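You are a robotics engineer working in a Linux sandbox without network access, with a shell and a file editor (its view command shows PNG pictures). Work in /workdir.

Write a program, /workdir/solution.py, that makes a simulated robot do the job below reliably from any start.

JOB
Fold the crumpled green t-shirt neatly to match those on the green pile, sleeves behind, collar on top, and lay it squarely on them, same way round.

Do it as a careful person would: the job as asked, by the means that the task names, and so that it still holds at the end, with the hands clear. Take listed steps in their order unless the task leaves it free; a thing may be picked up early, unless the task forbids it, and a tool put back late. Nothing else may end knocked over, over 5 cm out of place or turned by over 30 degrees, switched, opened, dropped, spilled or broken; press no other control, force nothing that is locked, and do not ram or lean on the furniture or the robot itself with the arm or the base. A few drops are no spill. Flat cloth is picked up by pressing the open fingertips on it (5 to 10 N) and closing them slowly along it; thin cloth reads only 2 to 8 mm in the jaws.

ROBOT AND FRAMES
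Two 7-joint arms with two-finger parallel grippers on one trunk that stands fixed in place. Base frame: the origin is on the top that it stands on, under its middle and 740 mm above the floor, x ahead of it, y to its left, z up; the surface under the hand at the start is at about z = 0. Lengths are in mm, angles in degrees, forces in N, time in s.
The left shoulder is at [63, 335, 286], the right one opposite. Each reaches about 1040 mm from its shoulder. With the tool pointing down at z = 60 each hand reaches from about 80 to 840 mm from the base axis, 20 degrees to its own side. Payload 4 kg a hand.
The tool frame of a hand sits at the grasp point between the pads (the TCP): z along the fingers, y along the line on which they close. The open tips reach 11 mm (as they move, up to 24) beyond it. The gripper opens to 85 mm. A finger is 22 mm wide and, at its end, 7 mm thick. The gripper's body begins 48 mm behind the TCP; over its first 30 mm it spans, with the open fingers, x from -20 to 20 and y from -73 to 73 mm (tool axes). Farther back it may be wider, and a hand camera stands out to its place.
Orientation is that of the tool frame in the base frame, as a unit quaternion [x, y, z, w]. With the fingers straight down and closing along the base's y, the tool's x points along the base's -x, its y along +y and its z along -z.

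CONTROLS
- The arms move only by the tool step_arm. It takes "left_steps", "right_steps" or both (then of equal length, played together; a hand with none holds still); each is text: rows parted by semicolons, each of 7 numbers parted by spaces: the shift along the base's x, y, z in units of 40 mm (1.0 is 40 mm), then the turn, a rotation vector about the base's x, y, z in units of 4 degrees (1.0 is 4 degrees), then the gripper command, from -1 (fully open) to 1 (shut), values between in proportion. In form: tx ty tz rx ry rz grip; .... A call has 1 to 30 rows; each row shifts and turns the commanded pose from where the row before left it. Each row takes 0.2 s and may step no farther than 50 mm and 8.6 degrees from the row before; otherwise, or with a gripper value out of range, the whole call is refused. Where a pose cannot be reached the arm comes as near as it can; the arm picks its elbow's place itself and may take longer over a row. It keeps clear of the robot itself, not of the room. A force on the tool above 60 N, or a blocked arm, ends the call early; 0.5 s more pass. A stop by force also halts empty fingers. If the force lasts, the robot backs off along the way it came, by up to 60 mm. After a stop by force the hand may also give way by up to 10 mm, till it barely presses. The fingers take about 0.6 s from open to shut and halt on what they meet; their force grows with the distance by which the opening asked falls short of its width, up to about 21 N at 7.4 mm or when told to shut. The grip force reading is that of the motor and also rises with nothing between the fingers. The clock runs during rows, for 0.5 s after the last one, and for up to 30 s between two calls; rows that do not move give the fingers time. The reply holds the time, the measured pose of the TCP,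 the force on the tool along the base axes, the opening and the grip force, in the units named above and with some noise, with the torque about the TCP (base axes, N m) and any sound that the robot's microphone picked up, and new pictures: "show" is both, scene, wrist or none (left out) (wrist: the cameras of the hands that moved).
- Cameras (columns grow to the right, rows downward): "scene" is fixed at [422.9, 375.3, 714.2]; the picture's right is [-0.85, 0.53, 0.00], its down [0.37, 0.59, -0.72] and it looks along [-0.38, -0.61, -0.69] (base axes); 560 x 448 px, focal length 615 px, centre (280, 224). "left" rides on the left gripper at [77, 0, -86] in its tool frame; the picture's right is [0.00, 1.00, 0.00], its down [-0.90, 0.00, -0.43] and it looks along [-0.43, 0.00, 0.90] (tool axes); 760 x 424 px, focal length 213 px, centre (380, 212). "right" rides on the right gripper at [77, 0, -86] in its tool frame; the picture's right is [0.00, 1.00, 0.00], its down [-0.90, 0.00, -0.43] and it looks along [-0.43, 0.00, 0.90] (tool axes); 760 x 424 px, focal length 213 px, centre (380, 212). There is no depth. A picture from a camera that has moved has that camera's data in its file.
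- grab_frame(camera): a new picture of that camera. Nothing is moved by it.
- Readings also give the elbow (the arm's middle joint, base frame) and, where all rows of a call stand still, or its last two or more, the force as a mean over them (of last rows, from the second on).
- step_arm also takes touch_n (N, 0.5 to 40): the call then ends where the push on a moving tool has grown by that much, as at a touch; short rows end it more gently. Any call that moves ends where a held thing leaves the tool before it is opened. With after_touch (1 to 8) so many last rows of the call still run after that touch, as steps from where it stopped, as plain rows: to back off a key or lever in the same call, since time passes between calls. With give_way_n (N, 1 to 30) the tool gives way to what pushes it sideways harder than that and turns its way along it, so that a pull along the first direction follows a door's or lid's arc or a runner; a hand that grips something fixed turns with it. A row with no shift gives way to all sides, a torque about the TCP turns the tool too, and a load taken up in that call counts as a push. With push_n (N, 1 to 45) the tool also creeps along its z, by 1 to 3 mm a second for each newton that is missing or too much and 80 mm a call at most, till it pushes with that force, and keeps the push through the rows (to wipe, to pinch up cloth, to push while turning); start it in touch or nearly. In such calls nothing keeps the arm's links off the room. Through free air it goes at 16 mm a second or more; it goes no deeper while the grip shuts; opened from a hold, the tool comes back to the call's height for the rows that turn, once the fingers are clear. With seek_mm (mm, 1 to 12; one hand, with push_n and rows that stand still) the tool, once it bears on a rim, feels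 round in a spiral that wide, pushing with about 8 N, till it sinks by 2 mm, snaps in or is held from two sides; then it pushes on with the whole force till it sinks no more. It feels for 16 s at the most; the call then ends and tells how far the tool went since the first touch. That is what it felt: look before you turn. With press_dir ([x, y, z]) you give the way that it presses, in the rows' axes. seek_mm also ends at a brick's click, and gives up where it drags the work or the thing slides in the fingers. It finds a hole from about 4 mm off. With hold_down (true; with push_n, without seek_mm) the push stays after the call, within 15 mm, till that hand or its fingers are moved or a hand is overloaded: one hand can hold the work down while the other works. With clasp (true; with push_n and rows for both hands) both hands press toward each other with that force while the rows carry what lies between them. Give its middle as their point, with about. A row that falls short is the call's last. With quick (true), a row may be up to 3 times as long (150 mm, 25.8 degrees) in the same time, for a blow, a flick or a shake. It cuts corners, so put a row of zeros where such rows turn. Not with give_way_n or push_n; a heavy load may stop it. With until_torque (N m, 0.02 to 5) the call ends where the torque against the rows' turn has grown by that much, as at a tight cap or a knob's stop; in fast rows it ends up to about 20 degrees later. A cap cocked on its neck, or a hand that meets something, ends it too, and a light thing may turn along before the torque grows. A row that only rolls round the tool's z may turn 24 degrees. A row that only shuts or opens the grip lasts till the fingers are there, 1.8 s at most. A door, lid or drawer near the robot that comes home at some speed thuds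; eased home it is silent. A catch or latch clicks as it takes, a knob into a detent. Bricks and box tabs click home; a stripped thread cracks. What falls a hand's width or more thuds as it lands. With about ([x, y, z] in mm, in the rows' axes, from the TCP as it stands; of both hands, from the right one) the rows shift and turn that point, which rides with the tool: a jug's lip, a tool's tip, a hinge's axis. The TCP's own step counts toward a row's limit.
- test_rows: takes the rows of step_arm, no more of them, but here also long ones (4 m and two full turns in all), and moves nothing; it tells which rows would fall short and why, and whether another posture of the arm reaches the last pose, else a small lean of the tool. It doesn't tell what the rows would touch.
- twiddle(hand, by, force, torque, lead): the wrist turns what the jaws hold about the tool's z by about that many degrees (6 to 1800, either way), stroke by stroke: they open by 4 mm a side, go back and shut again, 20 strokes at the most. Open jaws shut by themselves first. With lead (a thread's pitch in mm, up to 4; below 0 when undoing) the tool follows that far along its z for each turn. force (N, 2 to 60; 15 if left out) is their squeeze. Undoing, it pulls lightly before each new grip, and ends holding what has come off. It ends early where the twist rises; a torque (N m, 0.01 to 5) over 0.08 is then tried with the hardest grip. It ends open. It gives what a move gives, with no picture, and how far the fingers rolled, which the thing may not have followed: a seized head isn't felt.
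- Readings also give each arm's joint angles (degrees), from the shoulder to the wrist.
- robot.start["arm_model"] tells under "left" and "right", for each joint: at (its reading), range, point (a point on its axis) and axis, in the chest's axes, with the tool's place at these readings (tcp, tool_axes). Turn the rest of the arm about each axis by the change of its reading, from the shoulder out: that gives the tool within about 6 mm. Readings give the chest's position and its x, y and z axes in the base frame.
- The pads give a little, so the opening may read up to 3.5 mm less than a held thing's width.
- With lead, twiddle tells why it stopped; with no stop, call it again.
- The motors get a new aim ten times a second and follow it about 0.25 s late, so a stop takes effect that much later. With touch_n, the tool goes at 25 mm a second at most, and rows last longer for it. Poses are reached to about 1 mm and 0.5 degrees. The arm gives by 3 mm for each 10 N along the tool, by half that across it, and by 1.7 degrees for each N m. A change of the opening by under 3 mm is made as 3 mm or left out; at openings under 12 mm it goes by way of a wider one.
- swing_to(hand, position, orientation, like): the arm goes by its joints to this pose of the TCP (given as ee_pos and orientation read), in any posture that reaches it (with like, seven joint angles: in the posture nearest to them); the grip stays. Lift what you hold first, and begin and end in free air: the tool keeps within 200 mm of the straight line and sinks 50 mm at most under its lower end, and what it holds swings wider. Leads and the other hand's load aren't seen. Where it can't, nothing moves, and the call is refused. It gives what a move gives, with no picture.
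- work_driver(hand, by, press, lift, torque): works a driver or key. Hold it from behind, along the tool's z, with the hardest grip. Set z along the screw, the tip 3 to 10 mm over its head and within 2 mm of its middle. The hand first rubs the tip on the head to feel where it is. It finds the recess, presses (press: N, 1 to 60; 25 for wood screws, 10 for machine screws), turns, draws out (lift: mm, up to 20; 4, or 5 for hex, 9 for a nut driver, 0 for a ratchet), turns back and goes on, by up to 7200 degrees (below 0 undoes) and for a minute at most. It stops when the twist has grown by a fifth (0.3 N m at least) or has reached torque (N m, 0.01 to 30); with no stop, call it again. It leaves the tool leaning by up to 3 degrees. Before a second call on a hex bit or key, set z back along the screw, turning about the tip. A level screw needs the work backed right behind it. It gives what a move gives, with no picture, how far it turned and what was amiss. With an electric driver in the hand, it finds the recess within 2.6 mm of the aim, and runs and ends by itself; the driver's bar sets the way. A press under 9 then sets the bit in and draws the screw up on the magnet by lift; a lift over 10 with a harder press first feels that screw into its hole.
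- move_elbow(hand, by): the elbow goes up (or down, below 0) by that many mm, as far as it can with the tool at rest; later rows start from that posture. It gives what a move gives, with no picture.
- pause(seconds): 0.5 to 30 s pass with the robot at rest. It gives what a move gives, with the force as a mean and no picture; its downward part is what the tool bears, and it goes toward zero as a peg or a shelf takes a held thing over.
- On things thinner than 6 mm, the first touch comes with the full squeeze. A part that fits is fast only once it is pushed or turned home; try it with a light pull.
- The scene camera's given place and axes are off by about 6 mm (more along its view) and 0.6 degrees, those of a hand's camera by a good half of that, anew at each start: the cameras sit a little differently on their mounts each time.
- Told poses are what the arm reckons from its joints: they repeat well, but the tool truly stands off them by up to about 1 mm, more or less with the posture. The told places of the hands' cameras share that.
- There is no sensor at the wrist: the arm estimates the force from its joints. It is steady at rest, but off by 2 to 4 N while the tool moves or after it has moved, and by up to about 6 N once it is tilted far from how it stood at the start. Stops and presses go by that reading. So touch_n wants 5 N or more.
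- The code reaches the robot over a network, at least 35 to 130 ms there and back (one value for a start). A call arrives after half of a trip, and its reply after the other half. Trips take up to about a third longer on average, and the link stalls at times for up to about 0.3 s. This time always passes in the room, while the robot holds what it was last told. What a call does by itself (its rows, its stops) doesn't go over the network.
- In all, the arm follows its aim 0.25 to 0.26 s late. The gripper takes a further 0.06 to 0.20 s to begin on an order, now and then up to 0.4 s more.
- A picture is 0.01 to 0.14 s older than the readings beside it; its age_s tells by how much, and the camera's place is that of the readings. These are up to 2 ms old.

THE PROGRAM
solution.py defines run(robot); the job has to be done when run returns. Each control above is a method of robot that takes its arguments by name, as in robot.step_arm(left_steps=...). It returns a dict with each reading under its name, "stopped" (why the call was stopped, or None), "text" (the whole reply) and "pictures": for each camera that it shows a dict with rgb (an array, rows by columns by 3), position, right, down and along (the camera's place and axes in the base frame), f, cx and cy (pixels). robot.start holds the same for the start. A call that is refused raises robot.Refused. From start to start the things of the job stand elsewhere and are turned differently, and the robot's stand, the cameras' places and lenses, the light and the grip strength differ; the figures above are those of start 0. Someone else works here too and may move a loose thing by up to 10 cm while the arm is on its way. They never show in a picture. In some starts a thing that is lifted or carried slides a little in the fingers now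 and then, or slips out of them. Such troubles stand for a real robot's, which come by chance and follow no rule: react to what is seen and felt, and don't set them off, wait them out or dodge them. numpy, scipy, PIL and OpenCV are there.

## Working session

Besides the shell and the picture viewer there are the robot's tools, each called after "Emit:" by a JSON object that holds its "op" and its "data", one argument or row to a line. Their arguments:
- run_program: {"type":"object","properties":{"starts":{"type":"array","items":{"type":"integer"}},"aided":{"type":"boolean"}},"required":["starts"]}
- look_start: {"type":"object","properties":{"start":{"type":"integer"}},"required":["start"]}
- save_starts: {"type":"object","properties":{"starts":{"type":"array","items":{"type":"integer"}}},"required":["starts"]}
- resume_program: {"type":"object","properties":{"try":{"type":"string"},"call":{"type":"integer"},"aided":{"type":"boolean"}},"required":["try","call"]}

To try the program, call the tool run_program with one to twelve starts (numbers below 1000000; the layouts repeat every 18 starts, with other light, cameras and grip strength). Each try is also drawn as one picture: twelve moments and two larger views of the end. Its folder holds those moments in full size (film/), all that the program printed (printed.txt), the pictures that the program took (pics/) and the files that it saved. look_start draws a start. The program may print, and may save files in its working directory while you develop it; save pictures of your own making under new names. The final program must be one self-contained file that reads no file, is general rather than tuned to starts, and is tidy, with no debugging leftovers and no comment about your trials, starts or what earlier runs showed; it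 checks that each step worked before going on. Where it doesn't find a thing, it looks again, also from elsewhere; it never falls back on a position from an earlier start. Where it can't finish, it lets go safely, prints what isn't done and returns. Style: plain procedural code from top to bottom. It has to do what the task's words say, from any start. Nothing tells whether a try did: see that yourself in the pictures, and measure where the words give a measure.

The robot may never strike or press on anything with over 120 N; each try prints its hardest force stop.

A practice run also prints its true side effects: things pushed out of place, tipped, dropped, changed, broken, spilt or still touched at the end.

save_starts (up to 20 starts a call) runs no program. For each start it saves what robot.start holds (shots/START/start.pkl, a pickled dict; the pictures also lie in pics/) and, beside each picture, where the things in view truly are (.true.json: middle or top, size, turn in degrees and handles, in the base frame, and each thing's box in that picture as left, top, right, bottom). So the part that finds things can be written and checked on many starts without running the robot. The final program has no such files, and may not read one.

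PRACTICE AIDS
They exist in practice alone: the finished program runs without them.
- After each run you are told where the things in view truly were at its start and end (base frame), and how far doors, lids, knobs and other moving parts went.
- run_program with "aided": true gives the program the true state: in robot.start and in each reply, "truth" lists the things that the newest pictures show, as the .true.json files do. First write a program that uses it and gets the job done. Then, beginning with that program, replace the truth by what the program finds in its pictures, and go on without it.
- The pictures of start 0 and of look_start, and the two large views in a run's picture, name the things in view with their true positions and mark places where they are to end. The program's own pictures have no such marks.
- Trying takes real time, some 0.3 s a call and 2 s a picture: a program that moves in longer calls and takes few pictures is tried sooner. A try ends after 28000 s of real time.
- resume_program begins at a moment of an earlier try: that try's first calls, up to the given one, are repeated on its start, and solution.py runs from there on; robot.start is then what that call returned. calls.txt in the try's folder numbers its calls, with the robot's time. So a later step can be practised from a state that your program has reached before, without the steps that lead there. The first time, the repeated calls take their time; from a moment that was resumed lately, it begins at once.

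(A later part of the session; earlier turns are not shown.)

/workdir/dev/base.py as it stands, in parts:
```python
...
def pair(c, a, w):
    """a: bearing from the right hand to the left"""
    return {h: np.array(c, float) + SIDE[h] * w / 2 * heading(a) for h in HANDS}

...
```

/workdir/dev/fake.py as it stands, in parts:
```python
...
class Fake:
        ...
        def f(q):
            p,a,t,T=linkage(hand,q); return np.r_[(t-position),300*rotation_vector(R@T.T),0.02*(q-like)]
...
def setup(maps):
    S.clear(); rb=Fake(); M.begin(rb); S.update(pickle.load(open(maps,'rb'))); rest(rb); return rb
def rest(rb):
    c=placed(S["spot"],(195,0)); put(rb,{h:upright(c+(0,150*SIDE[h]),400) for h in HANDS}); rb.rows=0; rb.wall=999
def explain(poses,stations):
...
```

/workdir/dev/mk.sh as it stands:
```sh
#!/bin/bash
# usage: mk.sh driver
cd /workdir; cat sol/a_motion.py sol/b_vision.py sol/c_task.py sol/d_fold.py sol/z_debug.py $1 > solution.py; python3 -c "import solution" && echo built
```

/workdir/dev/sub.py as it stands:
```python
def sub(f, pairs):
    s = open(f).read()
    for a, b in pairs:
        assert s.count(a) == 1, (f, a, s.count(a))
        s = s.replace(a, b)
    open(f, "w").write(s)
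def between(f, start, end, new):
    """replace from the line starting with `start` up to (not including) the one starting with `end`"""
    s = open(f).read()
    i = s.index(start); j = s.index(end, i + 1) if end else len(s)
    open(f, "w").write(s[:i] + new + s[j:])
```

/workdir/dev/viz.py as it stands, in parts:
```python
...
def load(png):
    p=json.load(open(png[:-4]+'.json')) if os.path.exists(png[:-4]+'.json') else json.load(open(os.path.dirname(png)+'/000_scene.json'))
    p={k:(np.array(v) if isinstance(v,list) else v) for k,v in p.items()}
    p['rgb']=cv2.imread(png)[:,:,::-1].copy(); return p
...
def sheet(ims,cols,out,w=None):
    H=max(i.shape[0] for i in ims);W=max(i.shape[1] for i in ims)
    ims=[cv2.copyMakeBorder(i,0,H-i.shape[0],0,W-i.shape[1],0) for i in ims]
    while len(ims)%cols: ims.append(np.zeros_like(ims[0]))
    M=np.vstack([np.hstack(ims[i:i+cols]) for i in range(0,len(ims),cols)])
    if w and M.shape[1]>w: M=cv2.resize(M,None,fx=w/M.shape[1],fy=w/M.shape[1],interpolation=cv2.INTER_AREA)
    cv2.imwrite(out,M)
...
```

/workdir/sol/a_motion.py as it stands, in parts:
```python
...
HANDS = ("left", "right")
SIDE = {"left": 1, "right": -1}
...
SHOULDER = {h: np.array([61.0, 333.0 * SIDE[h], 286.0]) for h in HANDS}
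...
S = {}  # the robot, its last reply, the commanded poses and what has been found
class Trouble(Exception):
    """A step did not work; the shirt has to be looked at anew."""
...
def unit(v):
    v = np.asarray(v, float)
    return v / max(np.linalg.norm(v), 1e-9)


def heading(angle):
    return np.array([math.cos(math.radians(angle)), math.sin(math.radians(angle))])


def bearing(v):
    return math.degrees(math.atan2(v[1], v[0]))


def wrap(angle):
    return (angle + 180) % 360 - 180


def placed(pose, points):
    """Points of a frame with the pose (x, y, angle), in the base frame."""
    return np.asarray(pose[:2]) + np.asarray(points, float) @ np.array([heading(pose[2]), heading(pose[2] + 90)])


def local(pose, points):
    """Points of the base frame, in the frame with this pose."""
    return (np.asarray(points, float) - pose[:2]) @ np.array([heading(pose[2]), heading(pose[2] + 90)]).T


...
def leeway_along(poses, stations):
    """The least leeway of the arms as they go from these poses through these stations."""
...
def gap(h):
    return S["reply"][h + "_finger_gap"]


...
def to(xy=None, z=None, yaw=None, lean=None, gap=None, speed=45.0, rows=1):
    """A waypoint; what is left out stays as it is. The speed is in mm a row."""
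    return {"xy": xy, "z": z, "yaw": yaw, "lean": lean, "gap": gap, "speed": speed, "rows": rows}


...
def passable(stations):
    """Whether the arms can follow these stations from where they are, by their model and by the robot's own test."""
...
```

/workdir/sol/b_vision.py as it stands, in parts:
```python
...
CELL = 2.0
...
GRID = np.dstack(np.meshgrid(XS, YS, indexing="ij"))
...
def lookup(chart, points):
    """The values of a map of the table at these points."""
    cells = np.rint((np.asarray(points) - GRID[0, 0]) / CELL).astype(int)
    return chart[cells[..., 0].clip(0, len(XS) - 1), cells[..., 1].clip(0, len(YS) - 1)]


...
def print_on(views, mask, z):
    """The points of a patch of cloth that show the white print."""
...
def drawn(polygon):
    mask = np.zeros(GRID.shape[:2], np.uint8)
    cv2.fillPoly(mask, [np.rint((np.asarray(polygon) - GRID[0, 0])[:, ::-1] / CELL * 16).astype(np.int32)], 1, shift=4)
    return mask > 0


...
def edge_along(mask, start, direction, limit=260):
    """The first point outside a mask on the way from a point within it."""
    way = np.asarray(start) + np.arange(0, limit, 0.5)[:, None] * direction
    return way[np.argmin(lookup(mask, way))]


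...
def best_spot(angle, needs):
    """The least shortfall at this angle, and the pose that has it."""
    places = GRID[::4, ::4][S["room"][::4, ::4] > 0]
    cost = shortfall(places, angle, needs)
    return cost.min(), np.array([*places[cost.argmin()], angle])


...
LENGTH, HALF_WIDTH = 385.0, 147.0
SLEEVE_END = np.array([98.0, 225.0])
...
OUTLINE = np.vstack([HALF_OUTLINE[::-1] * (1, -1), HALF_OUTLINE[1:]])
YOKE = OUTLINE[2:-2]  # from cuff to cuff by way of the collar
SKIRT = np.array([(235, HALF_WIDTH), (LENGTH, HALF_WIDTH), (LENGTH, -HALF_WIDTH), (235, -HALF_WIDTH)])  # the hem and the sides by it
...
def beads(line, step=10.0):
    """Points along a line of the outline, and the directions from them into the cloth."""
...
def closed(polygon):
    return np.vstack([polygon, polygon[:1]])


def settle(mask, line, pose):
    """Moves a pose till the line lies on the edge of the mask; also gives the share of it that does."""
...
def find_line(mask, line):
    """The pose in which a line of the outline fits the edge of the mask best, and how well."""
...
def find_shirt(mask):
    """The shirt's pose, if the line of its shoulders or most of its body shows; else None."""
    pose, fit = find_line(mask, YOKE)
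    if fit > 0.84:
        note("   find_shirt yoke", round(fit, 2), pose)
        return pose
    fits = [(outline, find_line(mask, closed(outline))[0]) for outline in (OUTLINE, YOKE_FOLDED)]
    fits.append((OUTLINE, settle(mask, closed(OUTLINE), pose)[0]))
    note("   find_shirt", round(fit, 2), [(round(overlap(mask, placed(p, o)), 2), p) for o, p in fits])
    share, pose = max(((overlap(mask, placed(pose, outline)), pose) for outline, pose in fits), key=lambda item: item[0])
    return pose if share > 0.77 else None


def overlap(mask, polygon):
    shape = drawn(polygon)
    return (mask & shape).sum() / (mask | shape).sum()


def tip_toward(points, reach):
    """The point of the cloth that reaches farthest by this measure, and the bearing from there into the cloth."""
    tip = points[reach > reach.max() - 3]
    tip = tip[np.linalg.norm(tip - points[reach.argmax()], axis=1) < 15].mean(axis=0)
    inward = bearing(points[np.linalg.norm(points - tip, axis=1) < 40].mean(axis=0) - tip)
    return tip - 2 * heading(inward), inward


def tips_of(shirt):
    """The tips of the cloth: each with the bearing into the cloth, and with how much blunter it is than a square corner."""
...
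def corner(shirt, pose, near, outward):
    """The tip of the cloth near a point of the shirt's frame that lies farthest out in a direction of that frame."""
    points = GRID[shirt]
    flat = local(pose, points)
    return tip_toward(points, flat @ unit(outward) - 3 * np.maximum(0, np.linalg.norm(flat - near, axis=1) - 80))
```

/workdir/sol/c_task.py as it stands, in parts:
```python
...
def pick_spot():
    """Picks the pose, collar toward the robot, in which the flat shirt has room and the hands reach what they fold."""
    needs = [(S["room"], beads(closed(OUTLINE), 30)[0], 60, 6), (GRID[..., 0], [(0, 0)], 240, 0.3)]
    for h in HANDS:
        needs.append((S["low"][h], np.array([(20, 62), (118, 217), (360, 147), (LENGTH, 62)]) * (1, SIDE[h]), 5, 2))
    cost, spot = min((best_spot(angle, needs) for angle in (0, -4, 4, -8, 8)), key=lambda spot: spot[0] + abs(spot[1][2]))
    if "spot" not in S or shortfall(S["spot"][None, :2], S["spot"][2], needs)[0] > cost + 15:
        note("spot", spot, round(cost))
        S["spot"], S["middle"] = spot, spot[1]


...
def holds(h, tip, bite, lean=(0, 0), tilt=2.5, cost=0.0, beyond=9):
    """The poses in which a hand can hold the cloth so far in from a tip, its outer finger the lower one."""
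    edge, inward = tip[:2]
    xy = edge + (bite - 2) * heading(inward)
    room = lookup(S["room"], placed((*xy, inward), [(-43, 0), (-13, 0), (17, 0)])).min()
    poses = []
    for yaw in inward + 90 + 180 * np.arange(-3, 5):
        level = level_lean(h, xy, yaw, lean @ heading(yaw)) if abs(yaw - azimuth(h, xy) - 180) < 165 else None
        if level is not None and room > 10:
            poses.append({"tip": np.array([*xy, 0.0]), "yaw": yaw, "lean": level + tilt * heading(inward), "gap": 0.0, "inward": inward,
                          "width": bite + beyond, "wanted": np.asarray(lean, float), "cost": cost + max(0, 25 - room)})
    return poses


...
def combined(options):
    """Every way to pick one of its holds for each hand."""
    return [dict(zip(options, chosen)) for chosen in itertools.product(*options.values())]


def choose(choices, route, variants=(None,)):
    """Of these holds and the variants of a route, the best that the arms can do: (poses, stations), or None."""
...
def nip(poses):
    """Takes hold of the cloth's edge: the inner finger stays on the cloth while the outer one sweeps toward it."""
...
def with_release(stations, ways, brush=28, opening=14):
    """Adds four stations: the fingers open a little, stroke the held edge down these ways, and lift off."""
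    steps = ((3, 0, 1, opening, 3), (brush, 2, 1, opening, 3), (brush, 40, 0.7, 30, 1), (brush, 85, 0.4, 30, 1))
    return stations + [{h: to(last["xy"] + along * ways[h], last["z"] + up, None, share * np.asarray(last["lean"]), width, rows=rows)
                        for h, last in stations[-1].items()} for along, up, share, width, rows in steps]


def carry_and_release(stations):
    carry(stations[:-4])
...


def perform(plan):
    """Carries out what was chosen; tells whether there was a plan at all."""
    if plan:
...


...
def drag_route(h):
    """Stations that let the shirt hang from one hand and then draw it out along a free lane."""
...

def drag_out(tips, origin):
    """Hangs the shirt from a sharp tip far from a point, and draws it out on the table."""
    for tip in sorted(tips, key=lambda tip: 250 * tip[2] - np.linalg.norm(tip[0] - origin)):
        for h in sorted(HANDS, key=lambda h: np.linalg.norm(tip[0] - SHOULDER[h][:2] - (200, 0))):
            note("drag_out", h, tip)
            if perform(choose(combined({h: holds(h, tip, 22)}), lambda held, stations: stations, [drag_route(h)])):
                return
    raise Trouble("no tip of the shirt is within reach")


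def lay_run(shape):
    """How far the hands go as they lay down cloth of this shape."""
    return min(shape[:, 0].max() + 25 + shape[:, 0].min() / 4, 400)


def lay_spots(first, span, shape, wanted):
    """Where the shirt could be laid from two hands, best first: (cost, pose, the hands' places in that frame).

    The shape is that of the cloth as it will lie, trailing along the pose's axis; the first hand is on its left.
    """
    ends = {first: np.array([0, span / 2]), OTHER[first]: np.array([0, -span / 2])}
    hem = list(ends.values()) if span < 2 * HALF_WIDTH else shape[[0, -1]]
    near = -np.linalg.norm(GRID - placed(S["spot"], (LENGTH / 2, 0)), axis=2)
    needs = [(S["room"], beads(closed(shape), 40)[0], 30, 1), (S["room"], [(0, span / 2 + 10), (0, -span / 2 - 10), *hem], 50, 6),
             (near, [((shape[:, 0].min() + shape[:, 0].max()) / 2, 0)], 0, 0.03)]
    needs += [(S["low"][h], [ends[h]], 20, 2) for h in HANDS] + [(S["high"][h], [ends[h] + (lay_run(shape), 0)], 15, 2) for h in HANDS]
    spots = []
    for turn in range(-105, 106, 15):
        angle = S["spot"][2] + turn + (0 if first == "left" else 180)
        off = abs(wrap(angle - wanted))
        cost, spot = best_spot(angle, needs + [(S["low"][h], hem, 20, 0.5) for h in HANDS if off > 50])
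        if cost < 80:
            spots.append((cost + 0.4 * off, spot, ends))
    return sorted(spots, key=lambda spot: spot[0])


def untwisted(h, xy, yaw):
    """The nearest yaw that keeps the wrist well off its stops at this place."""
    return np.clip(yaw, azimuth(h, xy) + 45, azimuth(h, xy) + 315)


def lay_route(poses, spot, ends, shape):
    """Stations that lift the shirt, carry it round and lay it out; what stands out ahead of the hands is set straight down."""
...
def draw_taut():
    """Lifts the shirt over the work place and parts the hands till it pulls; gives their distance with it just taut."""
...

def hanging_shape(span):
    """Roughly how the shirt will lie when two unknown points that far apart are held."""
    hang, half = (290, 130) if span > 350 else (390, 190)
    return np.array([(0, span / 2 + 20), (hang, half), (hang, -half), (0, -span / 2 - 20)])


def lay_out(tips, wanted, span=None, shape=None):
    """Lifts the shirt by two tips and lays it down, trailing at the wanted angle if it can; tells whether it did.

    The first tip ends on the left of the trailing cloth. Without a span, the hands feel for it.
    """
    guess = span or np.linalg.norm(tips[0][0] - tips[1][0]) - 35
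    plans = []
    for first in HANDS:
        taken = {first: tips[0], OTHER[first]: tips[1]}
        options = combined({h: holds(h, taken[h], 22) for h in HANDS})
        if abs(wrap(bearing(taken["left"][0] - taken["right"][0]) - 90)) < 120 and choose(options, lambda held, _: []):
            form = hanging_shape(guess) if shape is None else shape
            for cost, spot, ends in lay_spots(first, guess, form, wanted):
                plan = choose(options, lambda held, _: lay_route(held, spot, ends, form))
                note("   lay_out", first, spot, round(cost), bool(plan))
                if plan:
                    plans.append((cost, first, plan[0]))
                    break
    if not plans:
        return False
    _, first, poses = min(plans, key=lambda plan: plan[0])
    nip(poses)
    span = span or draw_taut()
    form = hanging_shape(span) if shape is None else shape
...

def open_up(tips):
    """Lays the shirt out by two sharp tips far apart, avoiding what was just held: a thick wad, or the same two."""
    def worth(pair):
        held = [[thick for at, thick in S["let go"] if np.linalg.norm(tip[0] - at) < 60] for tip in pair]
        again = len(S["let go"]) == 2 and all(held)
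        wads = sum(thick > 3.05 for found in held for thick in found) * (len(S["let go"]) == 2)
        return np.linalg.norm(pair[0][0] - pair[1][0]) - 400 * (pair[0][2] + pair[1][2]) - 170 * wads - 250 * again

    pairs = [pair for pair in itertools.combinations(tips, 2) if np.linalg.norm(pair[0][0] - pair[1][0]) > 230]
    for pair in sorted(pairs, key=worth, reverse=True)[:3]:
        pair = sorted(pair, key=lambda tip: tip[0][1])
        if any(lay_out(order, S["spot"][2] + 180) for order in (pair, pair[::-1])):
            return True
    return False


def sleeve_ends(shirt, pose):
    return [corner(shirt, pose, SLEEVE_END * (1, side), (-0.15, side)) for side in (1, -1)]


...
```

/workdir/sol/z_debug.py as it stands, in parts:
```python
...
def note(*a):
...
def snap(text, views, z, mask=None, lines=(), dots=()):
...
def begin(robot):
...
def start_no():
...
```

View /workdir/v/b.png

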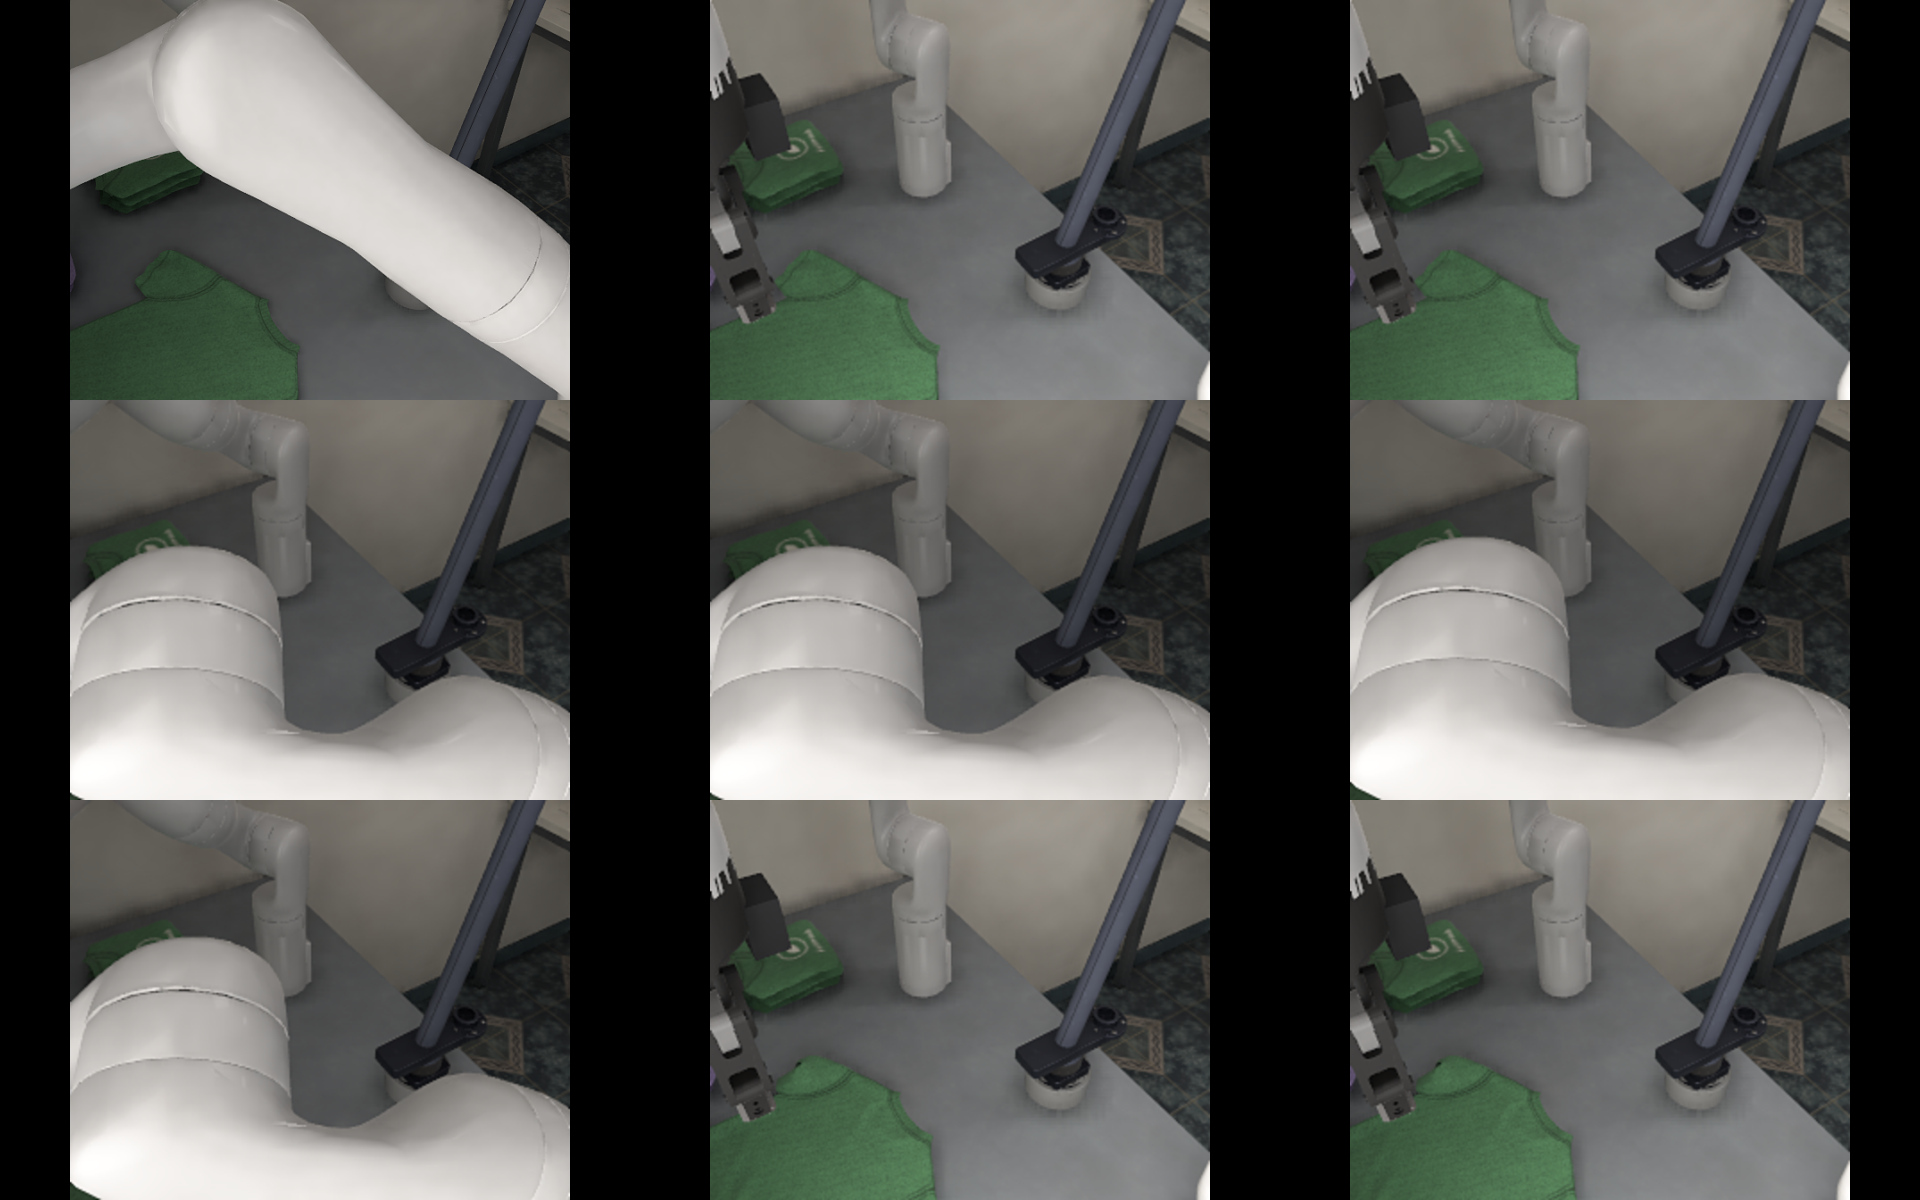

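```bash
cd /workdir; grep -n "#80 \|#79 \|#136 " runs/042_start1/log.txt | cut -c1-60; grep -n "#80 " -A6 runs/042_start1/log.txt | cut -c1-200; awk '{print}' runs/042_start1/calls.txt | sed -n 85,125p | tr '\n' ';'; grep -h "^spot" runs/042*/log.txt
```

```text
183:   #79 [589s t=268.1] l [430. 137. 397.] y180 l[ 0. -0.]
185:   #80 [590s t=270.4] l [431. 138. 398.] y180 l[0. 0.] g
385:   #136 [985s t=446.7] l [430. 139. 399.] y180 l[-0.  0.
185:   #80 [590s t=270.4] l [431. 138. 398.] y180 l[0. 0.] g85.3 F[ 0. -0. -1.] e 5 j 26 14 -2 68 0 97 -28 | r [ 430. -163.  399.] y180 l[0. 0.] g85.3 F[0. 0. 1.] e -16 j 36 13 16 71 -4 97 -21 |
186-   find_shirt 0.59 [(np.float64(0.64), array([ 22.2, -52. ,   6.7])), (np.float64(0.81), array([ 62.8, -43. ,   4.9])), (np.float64(0.63), array([ 384.2, -113.7,  151.7]))]
187-SPREAD ['sleeves'] [ 62.8 -43.    4.9] up False area 81532 [1.9, 3.2]
188-   chosen 4 -43 69 [(-6, array([-14.2,  -0.9])), (229, array([-1.9,  1.6]))]
189-   no plan 0 4
190-   lay_out right [484.  36. 195.] 6 False
191-   no plan 0 4
85 219.0 s step_arm;86 221.6 s step_arm;87 221.9 s test_rows;88 228.6 s step_arm;89 230.9 s step_arm;90 233.3 s step_arm;91 236.5 s step_arm;92 239.1 s swing_to;93 240.7 s test_rows;94 241.1 s test_rows;95 241.3 s test_rows;96 241.7 s test_rows;97 246.7 s step_arm;98 247.8 s step_arm;99 249.8 s step_arm;100 252.4 s step_arm;101 252.7 s test_rows;102 259.6 s step_arm;103 262.4 s step_arm;104 264.8 s step_arm;105 268.1 s step_arm;106 270.4 s swing_to;107 272.1 s test_rows;108 274.8 s test_rows;109 278.3 s test_rows;110 279.0 s test_rows;111 283.0 s step_arm;112 284.1 s step_arm;113 286.0 s step_arm;114 289.3 s step_arm;115 291.7 s step_arm;116 291.9 s test_rows;117 294.1 s step_arm;118 296.9 s step_arm;119 297.7 s step_arm;120 298.0 s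 test_rows;121 304.6 s step_arm;122 305.4 s step_arm;123 307.6 s step_arm;124 312.2 s step_arm;125 314.7 s swing_to;spot [236. -12.   0.] 20
spot [228. 124.   0.] 21
spot [236.  84.   0.] 16
spot [ 212. -212.    0.] 34
```

```bash
cd /workdir; python3 - <<'EOF'
import sys; sys.path.insert(0,'dev')
from sub import *
sub("sol/c_task.py", [('''    needs = [(S["room"], beads(closed(OUTLINE), 30)[0], 60, 6), (GRID[..., 0], [(0, 0)], 240, 0.3)]
''','''    needs = [(S["room"], beads(closed(OUTLINE), 30)[0], 60, 6), (GRID[..., 0], [(0, 0)], 270, 0.1), (S["walls"], OUTLINE[[0, -1]], 92, 20)]
''')])
between("sol/c_task.py", "def drag_out(", "def lay_run(", '''def drag_out(tips):
    """Hangs the shirt from the first of these tips that its hand can take, and draws it out toward that hand's side."""
    for h, tip in tips:
        note("drag_out", h, tip)
        if perform(choose(combined({h: holds(h, tip, 22)}), lambda held, stations: stations, [drag_route(h)])):
            return True
    return False


def far_tips(tips, origin):
    """The tips, those that are sharp and far from a point first, each with the nearer hand and then the other."""
    tips = sorted(tips, key=lambda tip: 250 * tip[2] - np.linalg.norm(tip[0] - origin))
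    return [(h, tip) for tip in tips for h in sorted(HANDS, key=lambda h: np.linalg.norm(tip[0] - SHOULDER[h][:2] - (200, 0)))]


''')
between("sol/c_task.py", "def lay_spots(", "def untwisted(", '''def lay_spots(span, shape, turns):
    """Where the shirt could be laid from two hands, turned so far from the work pose, best first: (pose, the hands' places in it).

    The shape is that of the cloth as it will lie, trailing along the pose's axis.
    """
    near = -np.linalg.norm(GRID - placed(S["spot"], (LENGTH - 45, 0)), axis=2)
    spots = []
    for turn in turns:
        ends = {h: np.array([0, span / 2 * SIDE[h] * (1 if abs(turn) < 90 else -1)]) for h in HANDS}
        needs = [(S["room"], beads(closed(shape), 40)[0], 30, 1), (S["room"], [*ends.values(), shape[0], shape[-1]], 55, 6)]
        needs += [(S["low"][h], [ends[h]], 20, 2) for h in HANDS] + [(S["high"][h], [ends[h] + (lay_run(shape), 0)], 15, 2) for h in HANDS]
        cost, spot = best_spot(S["spot"][2] + turn, needs + [(near, [(shape[0, 0], 0)], 0, 0.04 * (abs(turn) < 90))])
        spots.append((cost + 0.4 * min(abs(turn), 90), spot, ends))
    return [spot[1:] for spot in sorted(spots, key=lambda spot: spot[0]) if spot[0] < 110]


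''')
between("sol/c_task.py", "def hanging_shape(", "def open_up(", '''def hanging_shape(span):
    """Roughly how the shirt will lie when two unknown points that far apart are held."""
    ahead, hang, half = (80, 290, 130) if span > 350 else (0, 370, 190)
    return np.array([(hang, -half), (0, -span / 2 - 20), (-ahead, 0), (0, span / 2 + 20), (hang, half)])


def lay_out(tips, turns, span=None, shape=None):
    """Lifts the shirt by a tip for each hand and lays it down; tells whether it did. Without a span, the hands feel for it."""
    def routes(span):
        form = hanging_shape(span) if shape is None else shape
        return [lambda held, spot=spot, ends=ends: lay_route(held, spot, ends, form) for spot, ends in lay_spots(span, form, turns)]

    line = tips["left"][0] - tips["right"][0]
    options = combined({h: holds(h, tips[h], 22) for h in HANDS}) if abs(wrap(bearing(line) - 90)) < 120 else []
    plan = choose(options, lambda held, route: route(held), routes(span or np.linalg.norm(line) - 35))
    if not plan:
        return False
    nip(plan[0])
    span = span or draw_taut()
    for route in routes(span):
        stations = route(S["pose"])
        if leeway_along(S["pose"], stations) > 5 and passable(stations):
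            note("lay_out", [p["xy"] for p in stations[-5].values()], "span", round(np.linalg.norm(line)), round(span), [gap(h) for h in HANDS])
            carry_and_release(stations)
            return True
    raise Trouble("there is no way to lay the shirt down")


''')
sub("sol/c_task.py", [('''        pair = sorted(pair, key=lambda tip: tip[0][1])
        if any(lay_out(order, S["spot"][2] + 180) for order in (pair, pair[::-1])):
''','''        pair = sorted(pair, key=lambda tip: -tip[0][1])
        if any(lay_out(dict(zip(HANDS, order)), (0, -15, 15, -30, 30, -50, 50, 180, -155, 155)) for order in (pair, pair[::-1])):
''')])
between("sol/c_task.py", "def sleeve_ends(", None, '''def sleeve_ends(shirt, pose, face_up):
    """The tips of the sleeves, each for the hand on whose side it belongs with the shirt face down."""
    sides = {h: -SIDE[h] if face_up else SIDE[h] for h in HANDS}
    return {h: corner(shirt, pose, SLEEVE_END * (1, side), (-0.15, side)) for h, side in sides.items()}


def lay_by_sleeves(tips):
    span = min(np.linalg.norm(tips["left"][0] - tips["right"][0]) - 10, 2 * SLEEVE_END[1] - 35)
    return lay_out(tips, (0, -10, 10, -20, 20), span, OUTLINE - (SLEEVE_END[0], 0))


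def pull_hem(shirt, pose, peel):
    """Draws the shirt smooth and onto the work place by its hem; peeling it back first turns the shoulders out."""
    points = GRID[shirt]
    flat = local(pose, points)
    skirt = flat[:, 0] > SKIRT[0, 0]
    corners = {h: tip_toward(points[skirt], flat[skirt] @ unit((1, SIDE[h])))[0] for h in HANDS}
    across = unit(corners["left"] - corners["right"])
    outward = bearing(across) - 90
    edges = {h: edge_along(shirt, corners[h] - 24 * SIDE[h] * across - 40 * heading(outward), heading(outward)) for h in HANDS}
    turn = wrap(S["spot"][2] - outward)
    half = min(np.linalg.norm(edges["left"] - edges["right"]) / 2 + 4, HALF_WIDTH - 20)
    way = [(90, 0, 110), (260, 0, 275), (320, 0, 270), (235, 0.1, 255), (110, 0.3, 130), (0, 0.6, 45)] if peel else [(0, 0.15, 50)]

    def route(poses, _):
        ends = {h: placed(S["spot"], (LENGTH - 18, half * SIDE[h])) for h in HANDS}
        stations = [{h: to(p["tip"][:2] + (ends[h] - p["tip"][:2]) * t - back * heading(outward), z, p["yaw"] + turn * t, p["lean"], speed=25)
                     for h, p in poses.items()} for back, t, z in way + [(0, 0.8, 40), (0, 1, 8)]]
        return with_release(stations, dict.fromkeys(HANDS, heading(S["spot"][2])), 18)

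    note("pull_hem", edges, peel)
    return perform(choose(combined({h: holds(h, (edges[h], outward + 180), 19) for h in HANDS}), route))


def sleeves_out(shirt, pose):
    """How far out the shorter sleeve reaches."""
    flat = local(pose, GRID[shirt])
    return min(flat[:, 1].max(), -flat[:, 1].min())


def spread():
    """Works on the shirt till it lies flat and face down on the work place; gives its pose."""
    done, S["let go"] = [], []
    while len(done) < 16:
        views, shirt = look()
        pick_spot()
        (skirt, skirt_fit), (yoke, yoke_fit) = find_line(shirt, SKIRT), find_line(shirt, YOKE)
        pose = yoke if yoke_fit > 0.84 else skirt if skirt_fit > 0.9 and sleeves_out(shirt, skirt) > 175 else find_shirt(shirt)
        tips = tips_of(shirt)
        note("SPREAD", done[-1:], pose, "skirt", round(skirt_fit, 2), skirt, "yoke", round(yoke_fit, 2), yoke, "area", shirt.sum() * 4, [g for _, g in S["let go"]])
        snap(f"{done[-1:]} A {shirt.sum() * .004:.0f}", views, 4, None, [] if pose is None else [placed(pose, closed(OUTLINE))], [e[0] for e in tips])
        if pose is not None and done[-6:].count("sleeves") < 3:
            face_up = (local(pose, print_on(views, shirt, 4))[:, 0] > 140).sum() > 25
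            if skirt_fit > 0.8 and not face_up and abs(wrap(skirt[2] - S["spot"][2])) < 25 and sleeves_out(shirt, skirt) > 190:
                whole = settle(shirt, closed(OUTLINE), skirt)[0]
                off = local(S["spot"], placed(skirt, (LENGTH, 0))) - (LENGTH, 0)
                note("   flat?", overlap(shirt, placed(whole, OUTLINE)), off, sleeves_out(shirt, skirt), whole, S["spot"])
                if overlap(shirt, placed(whole, OUTLINE)) > 0.93 and yoke_fit > 0.9 and np.linalg.norm(off) < 20:
                    return whole
                if off[0] < -12 and done[-2:] != ["hem"] * 2 and pull_hem(shirt, skirt, yoke_fit < 0.84):
                    done.append("hem")
                    continue
            sleeves = sleeve_ends(shirt, pose, face_up)
            note("   up", face_up, sleeves)
            if lay_by_sleeves(sleeves):
                done.append("sleeves")
                continue
            if drag_out(sorted(sleeves.items(), key=lambda item: np.linalg.norm(item[1][0] - SHOULDER[item[0]][:2]))):
                done += ["drag"] * 2
                continue
        wide = shirt.sum() * CELL ** 2 > 52000 and done[-3:] != ["open"] * 3 and done[-1:] != ["drag"]
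        if (wide or done[-2:] == ["drag"] * 2) and open_up(tips):
            done.append("open")
        elif drag_out(far_tips(tips, S["let go"][0][0] if done[-1:] == ["drag"] else GRID[shirt].mean(axis=0))):
            done.append("drag")
        else:
            raise Trouble("no tip of the shirt is within reach")
    raise Trouble("the shirt could not be spread")
''')
sub("sol/b_vision.py", [('''    """The shirt's pose, if the line of its shoulders or most of its body shows; else None."""
    pose, fit = find_line(mask, YOKE)
    if fit > 0.84:
        note("   find_shirt yoke", round(fit, 2), pose)
        return pose
''','''    """The shirt's pose, if most of its body shows; else None."""
'''),('''    fits.append((OUTLINE, settle(mask, closed(OUTLINE), pose)[0]))
    note("   find_shirt", round(fit, 2), [''','''    note("   find_shirt", [''')])
EOF
cat > dev/h2.py <<'EOF'
def run(robot):
    import pickle
    begin(robot); S.update(pickle.load(open("/workdir/runs/042_start%s/maps.pkl" % start_no(), "rb"))); del S["spot"]; pick_spot()
    global look
    l0 = look; n = [0]
    def look():
        n[0] += 1
        if n[0] > 5: raise Trouble("enough")
        return l0()
    try:
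        note("FLAT", spread())
    except Trouble as e:
        note("TROUBLE", e)
EOF
cat > dev/t7.py <<'EOF'
from fake import *
for maps in sys.argv[1:]:
  rb=setup(maps); del S["spot"]; pick_spot(); print(maps, S["spot"], S["pile"]["pose"])
  c=placed(S["spot"],(LENGTH/2-45,0))
  def go(name,f):
    rest(rb); t=time.time(); print("==",name)
    try: print(f(),end="")
    except Trouble as e: print(e)
    print("   ",round(time.time()-t,1),"s rows",rb.rows,"wall",round(rb.wall))
  for th,up in ((0,0),(180,1),(35,0),(-35,0),(0,1)):
    pose=np.array([*placed((*c,th),(-LENGTH/2,0)),th]); shirt=drawn(placed(pose,OUTLINE))
    sl=sleeve_ends(shirt,pose,up)
    if th==0 and up: go("drag",lambda:drag_out(sl.items()))
    else: go(f"sleeves {th} {up}",lambda:lay_by_sleeves(sl))
    if th==0 and not up: go("peel",lambda:pull_hem(shirt,pose,True))
EOF
dev/mk.sh dev/h2.py; cd dev; python3 t7.py ../runs/042_start{1,4,12}/maps.pkl 2>&1 | grep -v "no plan 0 4" | cut -c1-170
```

```text
built
spot [212. -12.   0.] 24
../runs/042_start1/maps.pkl [212. -12.   0.] [ 280. -430. -180.]
== sleeves 0 0
   chosen 9 -36 53 [(17, array([-1., -3.])), (343, array([-4.,  4.]))]
lay_out [array([339., 279.]), array([ 197., -111.])] span 451 415 [2.5, 2.5]
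True    0.6 s rows 85 wall 17
== peel
pull_hem {'left': array([553., 112.]), 'right': array([ 553., -134.])} True
   chosen 4 -10 11 [(90, array([-2.,  0.])), (90, array([-2.,  0.]))]
True    0.2 s rows 78 wall 11
== sleeves 180 1
   no plan 0 0
False    0.1 s rows 0 wall 999
== sleeves 35 0
   chosen 6 -28 45 [(53, array([4., 1.])), (199, array([-1.,  2.]))]
lay_out [array([339., 279.]), array([ 197., -111.])] span 450 415 [2.5, 2.5]
True    0.5 s rows 84 wall 17
== sleeves -35 0
   chosen 3 -36 53 [(161, array([-1., -2.])), (307, array([ 9., -7.]))]
lay_out [array([184., 144.]), array([ 256., -264.])] span 450 415 [2.5, 2.5]
True    0.5 s rows 83 wall 85
== drag
drag_out left (array([ 267., -236.]), 73.20728689407522)
   chosen 2 -44 66 [(-17, array([1., 2.])), (165, array([0., 0.]))]
True    0.4 s rows 103 wall 148
spot [ 212. -212.    0.] 28
../runs/042_start4/maps.pkl [ 212. -212.    0.] [ 277. -637. -178.]
== sleeves 0 0
   chosen 5 -23 40 [(17, array([ 1., -2.])), (163, array([-5.,  4.]))]
lay_out [array([192., -64.]), array([ 264., -472.])] span 451 415 [2.5, 2.5]
True    0.6 s rows 85 wall 20
== peel
pull_hem {'left': array([553., -88.]), 'right': array([ 553., -334.])} True
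   chosen 4 -12 13 [(90, array([-2.,  0.])), (90, array([-2.,  0.]))]
True    0.2 s rows 78 wall 13
== sleeves 180 1
   no plan 0 0
False    0.1 s rows 0 wall 999
== sleeves 35 0
   chosen 7 -44 51 [(53, array([ 2., -1.])), (19, array([-1.,  2.]))]
lay_out [array([192., -64.]), array([ 264., -472.])] span 450 415 [2.5, 2.5]
True    0.6 s rows 83 wall 75
== sleeves -35 0
   chosen 6 -16 20 [(-19, array([-1., -2.])), (127, array([-18.,  29.]))]
lay_out [array([192., -64.]), array([ 264., -472.])] span 450 415 [2.5, 2.5]
True    0.6 s rows 91 wall 20
== drag
drag_out left (array([ 267., -436.]), 73.20728689407525)
   no plan 0 2
drag_out right (array([266.,  14.]), -73.4544555285612)
   chosen 2 -44 65 [(197, array([ 1., -2.])), (180, array([0., 0.]))]
True    0.5 s rows 79 wall 134
spot [212. 132.   0.] 25
../runs/042_start12/maps.pkl [212. 132.   0.] [ 286. -281. -180.]
== sleeves 0 0
   chosen 4 -15 32 [(197, array([-8., -5.])), (163, array([1., 2.]))]
lay_out [array([244., 340.]), array([244., -76.])] span 451 415 [2.5, 2.5]
True    0.5 s rows 70 wall 32
== peel
pull_hem {'left': array([553., 256.]), 'right': array([553.,  10.])} True
   chosen 4 -10 11 [(90, array([-2.,  0.])), (90, array([-2.,  0.]))]
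True    0.2 s rows 78 wall 11
== sleeves 180 1
   no plan 0 0
False    0.1 s rows 0 wall 999
== sleeves 35 0
   chosen 6 -11 23 [(53, array([-24., -36.])), (199, array([-1.,  2.]))]
lay_out [array([339., 423.]), array([197.,  33.])] span 450 415 [2.5, 2.5]
True    0.5 s rows 84 wall 7
== sleeves -35 0
   chosen 10 -16 25 [(341, array([-1., -2.])), (127, array([2., 1.]))]
lay_out [array([339., 423.]), array([197.,  33.])] span 450 415 [2.5, 2.5]
True    0.6 s rows 84 wall 9
== drag
drag_out left (array([267., -92.]), 73.20728689407524)
   chosen 2 -44 71 [(-17, array([1., 2.])), (180, array([0., 0.]))]
True    0.4 s rows 105 wall 71
```

```bash
cd /workdir; cat > dev/t8.py <<'EOF'
from fake import *
rb=setup('../runs/042_start1/maps.pkl'); del S["spot"]; pick_spot()
print(lookup(S["walls"],(597,100)))
pose=S["spot"]-(45,0,0); shirt=drawn(placed(pose,OUTLINE))
sl=sleeve_ends(shirt,pose,0); shape=OUTLINE-(98,0)
sp=lay_spots(415,shape,(0,-10,10,-20,20)); print([s[0] for s in sp])
spot,ends=[s for s in sp if s[0][2]==0][0]
for held in combined({h:holds(h,sl[h],22) for h in HANDS})[:1]:
    print(); explain(held,lay_route(held,spot,ends,shape))
def ch(choices,route,v=None):
    explain(choices[0],route(choices[0],0))
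M.choose=ch
pull_hem(shirt,pose,True)
EOF
cd dev; python3 t8.py
```

```text
spot [212. -12.   0.] 24
91.0
[array([268.,  84., -20.]), array([220., -60.,  10.]), array([260.,  36., -10.]), array([244., -92.,  20.]), array([228., -12.,   0.])]

     l [272. 195.   0.] y17 l[-2. -2.] wall 341 trunk 104 tw 79 | r [ 273. -217.    0.] y163 l[-5.  3.] wall 244 trunk 142 tw 249 | apart 303
     l [272. 195. 402.] y17 l[0. 0.] wall 353 trunk 199 tw 79 | r [ 273. -217.  402.] y163 l[0. 0.] wall 210 trunk 212 tw 249 | apart 292
     l [353. 195. 402.] y20 l[0. 0.] wall 271 trunk 251 tw 71 | r [ 354. -218.  402.] y163 l[0. 0.] wall 210 trunk 255 tw 263 | apart 287
     l [434. 195. 402.] y24 l[0. 0.] wall 191 trunk 257 tw 69 | r [ 435. -219.  402.] y163 l[0. 0.] wall 128 trunk 259 tw 272 | apart 283
     l [516. 196. 402.] y28 l[0. 0.] wall 109 trunk 260 tw 70 | r [ 516. -220.  402.] y163 l[0. 0.] wall 48 trunk 261 tw 278 | apart 280
     l [516. 196. 402.] y28 l[0. 0.] wall 109 trunk 260 tw 70 | r [ 516. -220.  402.] y163 l[0. 0.] wall 48 trunk 261 tw 278 | apart 280
     l [516. 196. 322.] y28 l[0. 0.] wall 109 trunk 260 tw 70 | r [ 516. -220.  322.] y163 l[0. 0.] wall 48 trunk 261 tw 278 | apart 280
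     l [372. 196. 204.] y21 l[0. 0.] wall 253 trunk 196 tw 70 | r [ 372. -220.  204.] y163 l[0. 0.] wall 192 trunk 235 tw 266 | apart 288
     l [248. 196. 120.] y16 l[0. 0.] wall 377 trunk 87 tw 86 | r [ 248. -220.  120.] y163 l[0. 0.] wall 244 trunk 114 tw 244 | apart 294
     l [228. 196.  63.] y16 l[-2.  2.] wall 383 trunk 82 tw 92 | r [ 228. -220.   63.] y163 l[-5. -3.] wall 244 trunk 106 tw 238 | apart 286
     l [228. 196.  10.] y16 l[-5.  4.] wall 365 trunk 90 tw 92 | r [ 228. -220.   10.] y163 l[-7. -5.] wall 244 trunk 111 tw 238 | apart 272
     l [228. 198.  10.] y16 l[-5.  4.] wall 365 trunk 87 tw 91 | r [ 228. -222.   10.] y163 l[-8. -5.] wall 244 trunk 110 tw 239 | apart 279
     l [228. 214.  12.] y16 l[-7.  5.] wall 359 trunk 77 tw 84 | r [ 228. -238.   12.] y163 l[-10.  -5.] wall 244 trunk 107 tw 247 | apart 305
     l [228. 214.  50.] y16 l[-5.  3.] wall 369 trunk 74 tw 84 | r [ 228. -238.   50.] y163 l[-8. -4.] wall 244 trunk 103 tw 247 | apart 316
     l [228. 214.  95.] y16 l[-2.  1.] wall 387 trunk 65 tw 84 | r [ 228. -238.   95.] y163 l[-3. -2.] wall 244 trunk 94 tw 247 | apart 324
pull_hem {'left': array([553., 112.]), 'right': array([ 553., -134.])} True
     l [536. 112.   0.] y90 l[-2.  0.] wall 75 trunk 253 tw 210 | r [ 536. -134.    0.] y90 l[-2.  0.] wall 75 trunk 255 tw 115 | apart 103
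     l [446. 112. 110.] y90 l[-2.  0.] wall 159 trunk 244 tw 220 | r [ 446. -134.  110.] y90 l[-2.  0.] wall 159 trunk 249 tw 105 | apart 103
     l [276. 112. 275.] y90 l[-2.  0.] wall 329 trunk 204 tw 252 | r [ 276. -134.  275.] y90 l[-2.  0.] wall 244 trunk 189 tw 74 | apart 103
     l [216. 112. 270.] y90 l[-2.  0.] wall 389 trunk 144 tw 270 | r [ 216. -134.  270.] y90 l[-2.  0.] wall 216 trunk 146 tw 56 | apart 103
     l [305. 112. 255.] y90 l[-2.  0.] wall 299 trunk 217 tw 244 | r [ 305. -135.  255.] y90 l[-2.  0.] wall 244 trunk 200 tw 82 | apart 104
     l [439. 113. 130.] y90 l[-2.  0.] wall 165 trunk 243 tw 220 | r [ 439. -136.  130.] y90 l[-2.  0.] wall 165 trunk 248 tw 105 | apart 105
     l [562. 114.  45.] y90 l[-2.  0.] wall 49 trunk 254 tw 207 | r [ 562. -137.   45.] y90 l[-2.  0.] wall 49 trunk 256 tw 117 | apart 108
     l [570. 114.  40.] y90 l[-2.  0.] wall 39 trunk 254 tw 206 | r [ 570. -138.   40.] y90 l[-2.  0.] wall 39 trunk 256 tw 118 | apart 109
     l [579. 115.   8.] y90 l[-2.  0.] wall 31 trunk 255 tw 206 | r [ 579. -139.    8.] y90 l[-2.  0.] wall 31 trunk 257 tw 119 | apart 111
     l [582. 115.   8.] y90 l[-2.  0.] wall 29 trunk 255 tw 205 | r [ 582. -139.    8.] y90 l[-2.  0.] wall 29 trunk 257 tw 119 | apart 111
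     l [597. 115.  10.] y90 l[-2.  0.] wall 13 trunk 255 tw 204 | r [ 597. -139.   10.] y90 l[-2.  0.] wall 13 trunk 257 tw 120 | apart 111
     l [597. 115.  48.] y90 l[-2.  0.] wall 17 trunk 255 tw 204 | r [ 597. -139.   48.] y90 l[-2.  0.] wall 17 trunk 257 tw 120 | apart 111
     l [597. 115.  93.] y90 l[-1.  0.] wall 11 trunk 255 tw 204 | r [ 597. -139.   93.] y90 l[-1.  0.] wall 11 trunk 257 tw 120 | apart 111
```

```bash
cd /workdir; cat > dev/t8.py <<'EOF'
from fake import *
from viz import sheet
ims=[]
for n in (1,3,4,12):
    rb=setup(f'../runs/042_start{n}/maps.pkl'); del S["spot"]; pick_spot()
    im=np.dstack([np.clip(S["room"]*3,0,255)]*3).astype(np.uint8); im[S["room"]<0]=(0,0,160)
    px = lambda P: np.rint((np.asarray(P) - GRID[0, 0])[..., ::-1] / CELL).astype(np.int32)
    cv2.polylines(im,[px(placed(S["spot"],OUTLINE))],True,(0,200,0))
    ims.append(im[:360][::-1,::-1].copy())
sheet(ims,2,'../v/a.png',1600)
EOF
cd dev; python3 t8.py
```

```text
spot [212. -12.   0.] 24
spot [220.  76.   0.] 23
spot [ 212. -212.    0.] 28
spot [212. 132.   0.] 25
```

View /workdir/v/a.png

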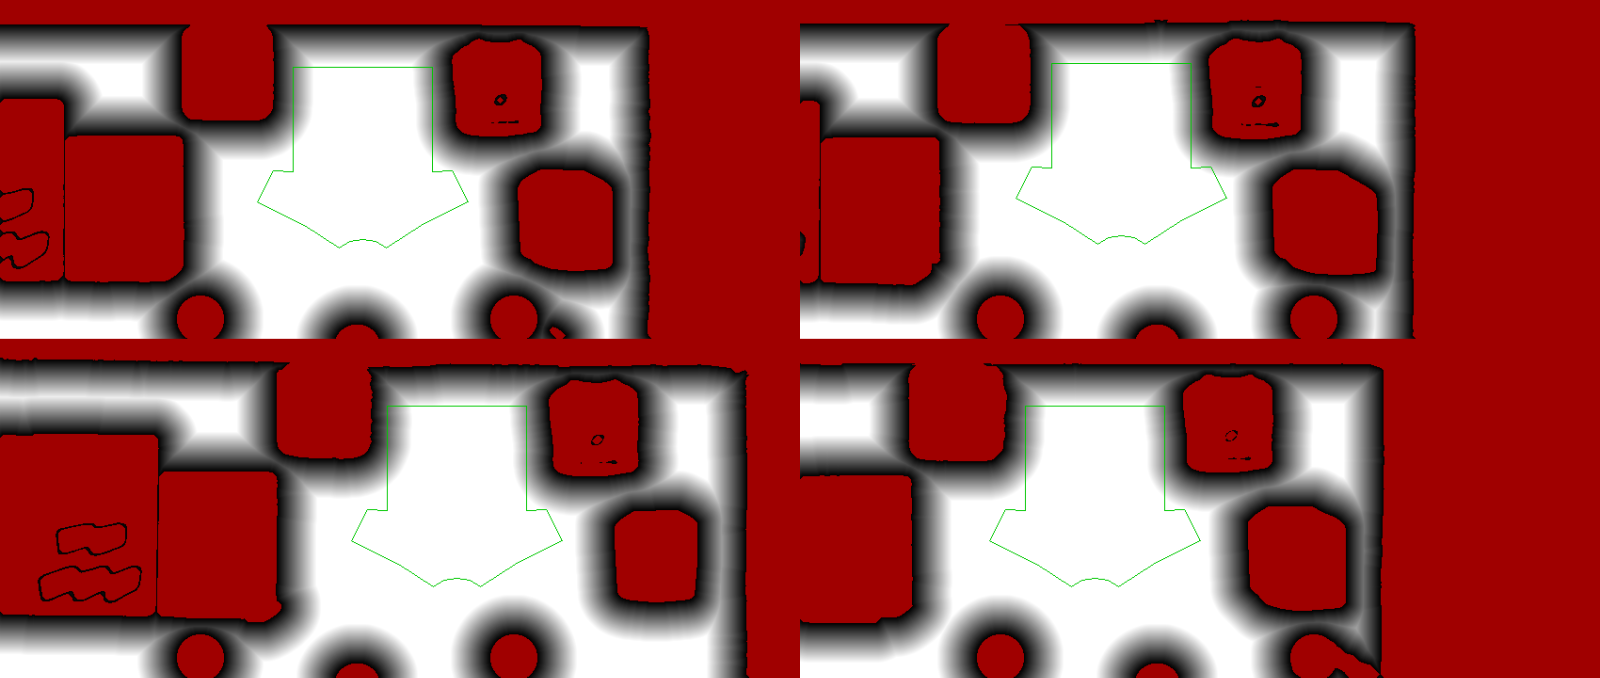

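```bash
cd /workdir; python3 - <<'EOF'
import sys; sys.path.insert(0,'dev')
from sub import *
sub("sol/c_task.py", [('[(-43, 0), (-13, 0), (17, 0)]', '[(-30, 0), (-13, 0), (17, 0)]'),
('[*ends.values(), shape[0], shape[-1]], 55, 6)', 'list(ends.values()), 55, 4)'),
('z, p["yaw"] + turn * t, p["lean"], speed=25)', 'z, p["yaw"] + turn * t, (0, 0), speed=25)'),
('(S["room"], beads(closed(shape), 40)[0], 30, 1)', '(S["room"], beads(closed(shape), 40)[0], 30, 3)'),
])
EOF
dev/mk.sh dev/h2.py; cd dev; python3 t7.py ../runs/042_start{1,4,12}/maps.pkl 2>&1 | grep "^lay_out\|False" | cut -c1-170
```

```text
built
lay_out [array([260., 196.]), array([ 260., -220.])] span 451 415 [2.5, 2.5]
False    0.1 s rows 0 wall 999
lay_out [array([260., 196.]), array([ 260., -220.])] span 450 415 [2.5, 2.5]
lay_out [array([260., 196.]), array([ 260., -220.])] span 450 415 [2.5, 2.5]
lay_out [array([260.,  -4.]), array([ 260., -420.])] span 451 415 [2.5, 2.5]
False    0.1 s rows 0 wall 999
lay_out [array([260.,  -4.]), array([ 260., -420.])] span 450 415 [2.5, 2.5]
lay_out [array([260.,  -4.]), array([ 260., -420.])] span 450 415 [2.5, 2.5]
lay_out [array([260., 340.]), array([260., -76.])] span 451 415 [2.5, 2.5]
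False    0.1 s rows 0 wall 999
lay_out [array([260., 340.]), array([260., -76.])] span 450 415 [2.5, 2.5]
lay_out [array([260., 340.]), array([260., -76.])] span 450 415 [2.5, 2.5]
```

Emit:
{"op": "resume_program", "data": {
  "try": "042_start1",
  "call": 106,
  "aided": true
}}

```text
start 1: the program ran to its end; ended at 419 s after 54 calls; force stops 0; side effects: none; picture: runs/045_start1/film.png
truly, at the start (base frame, mm): green t-shirt middle [280.0, -36.0, 22.0], its own corners (two of the hem, then the upper outer ends) [[221.0, -77.0, 17.0], [226.0, -46.0, 2.0], [281.0, -64.0, 1.0], [234.0, 71.0, 1.0]], the middle of its top edge [316.0, -22.0, 4.0], 23% lying open; folded purple t-shirt middle [554.0, -296.0, 30.0], turned -89.0 degrees; folded green t-shirt middle [284.0, -432.0, 51.0], turned -90.0 degrees; folded purple t-shirt middle [560.0, -302.0, 10.0], turned -91.0 degrees; folded green t-shirt middle [279.0, -431.0, 30.0], turned -89.0 degrees; folded green t-shirt middle [285.0, -437.0, 10.0], turned -91.0 degrees; peg basket middle [575.0, 260.0, 25.0], turned -90.0 degrees
truly, at the end (base frame, mm): green t-shirt middle [307.0, -14.0, 6.0], its own corners (two of the hem, then the upper outer ends) [[463.0, 136.0, 2.0], [467.0, -123.0, 2.0], [268.0, -240.0, 3.0], [260.0, 187.0, 9.0]], the middle of its top edge [324.0, -24.0, 6.0], 65% lying open; folded green t-shirt middle [284.0, -432.0, 51.0], turned -90.0 degrees; folded green t-shirt middle [279.0, -431.0, 30.0], turned -89.0 degrees; folded green t-shirt middle [285.0, -437.0, 10.0], turned -91.0 degrees; guest tray middle [305.0, 480.0, 13.0], turned -90.0 degrees; folded purple t-shirt middle [554.0, -296.0, 30.0], turned -89.0 degrees; folded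 purple t-shirt middle [560.0, -302.0, 10.0], turned -91.0 degrees; peg basket middle [575.0, 260.0, 25.0], turned -90.0 degrees
```

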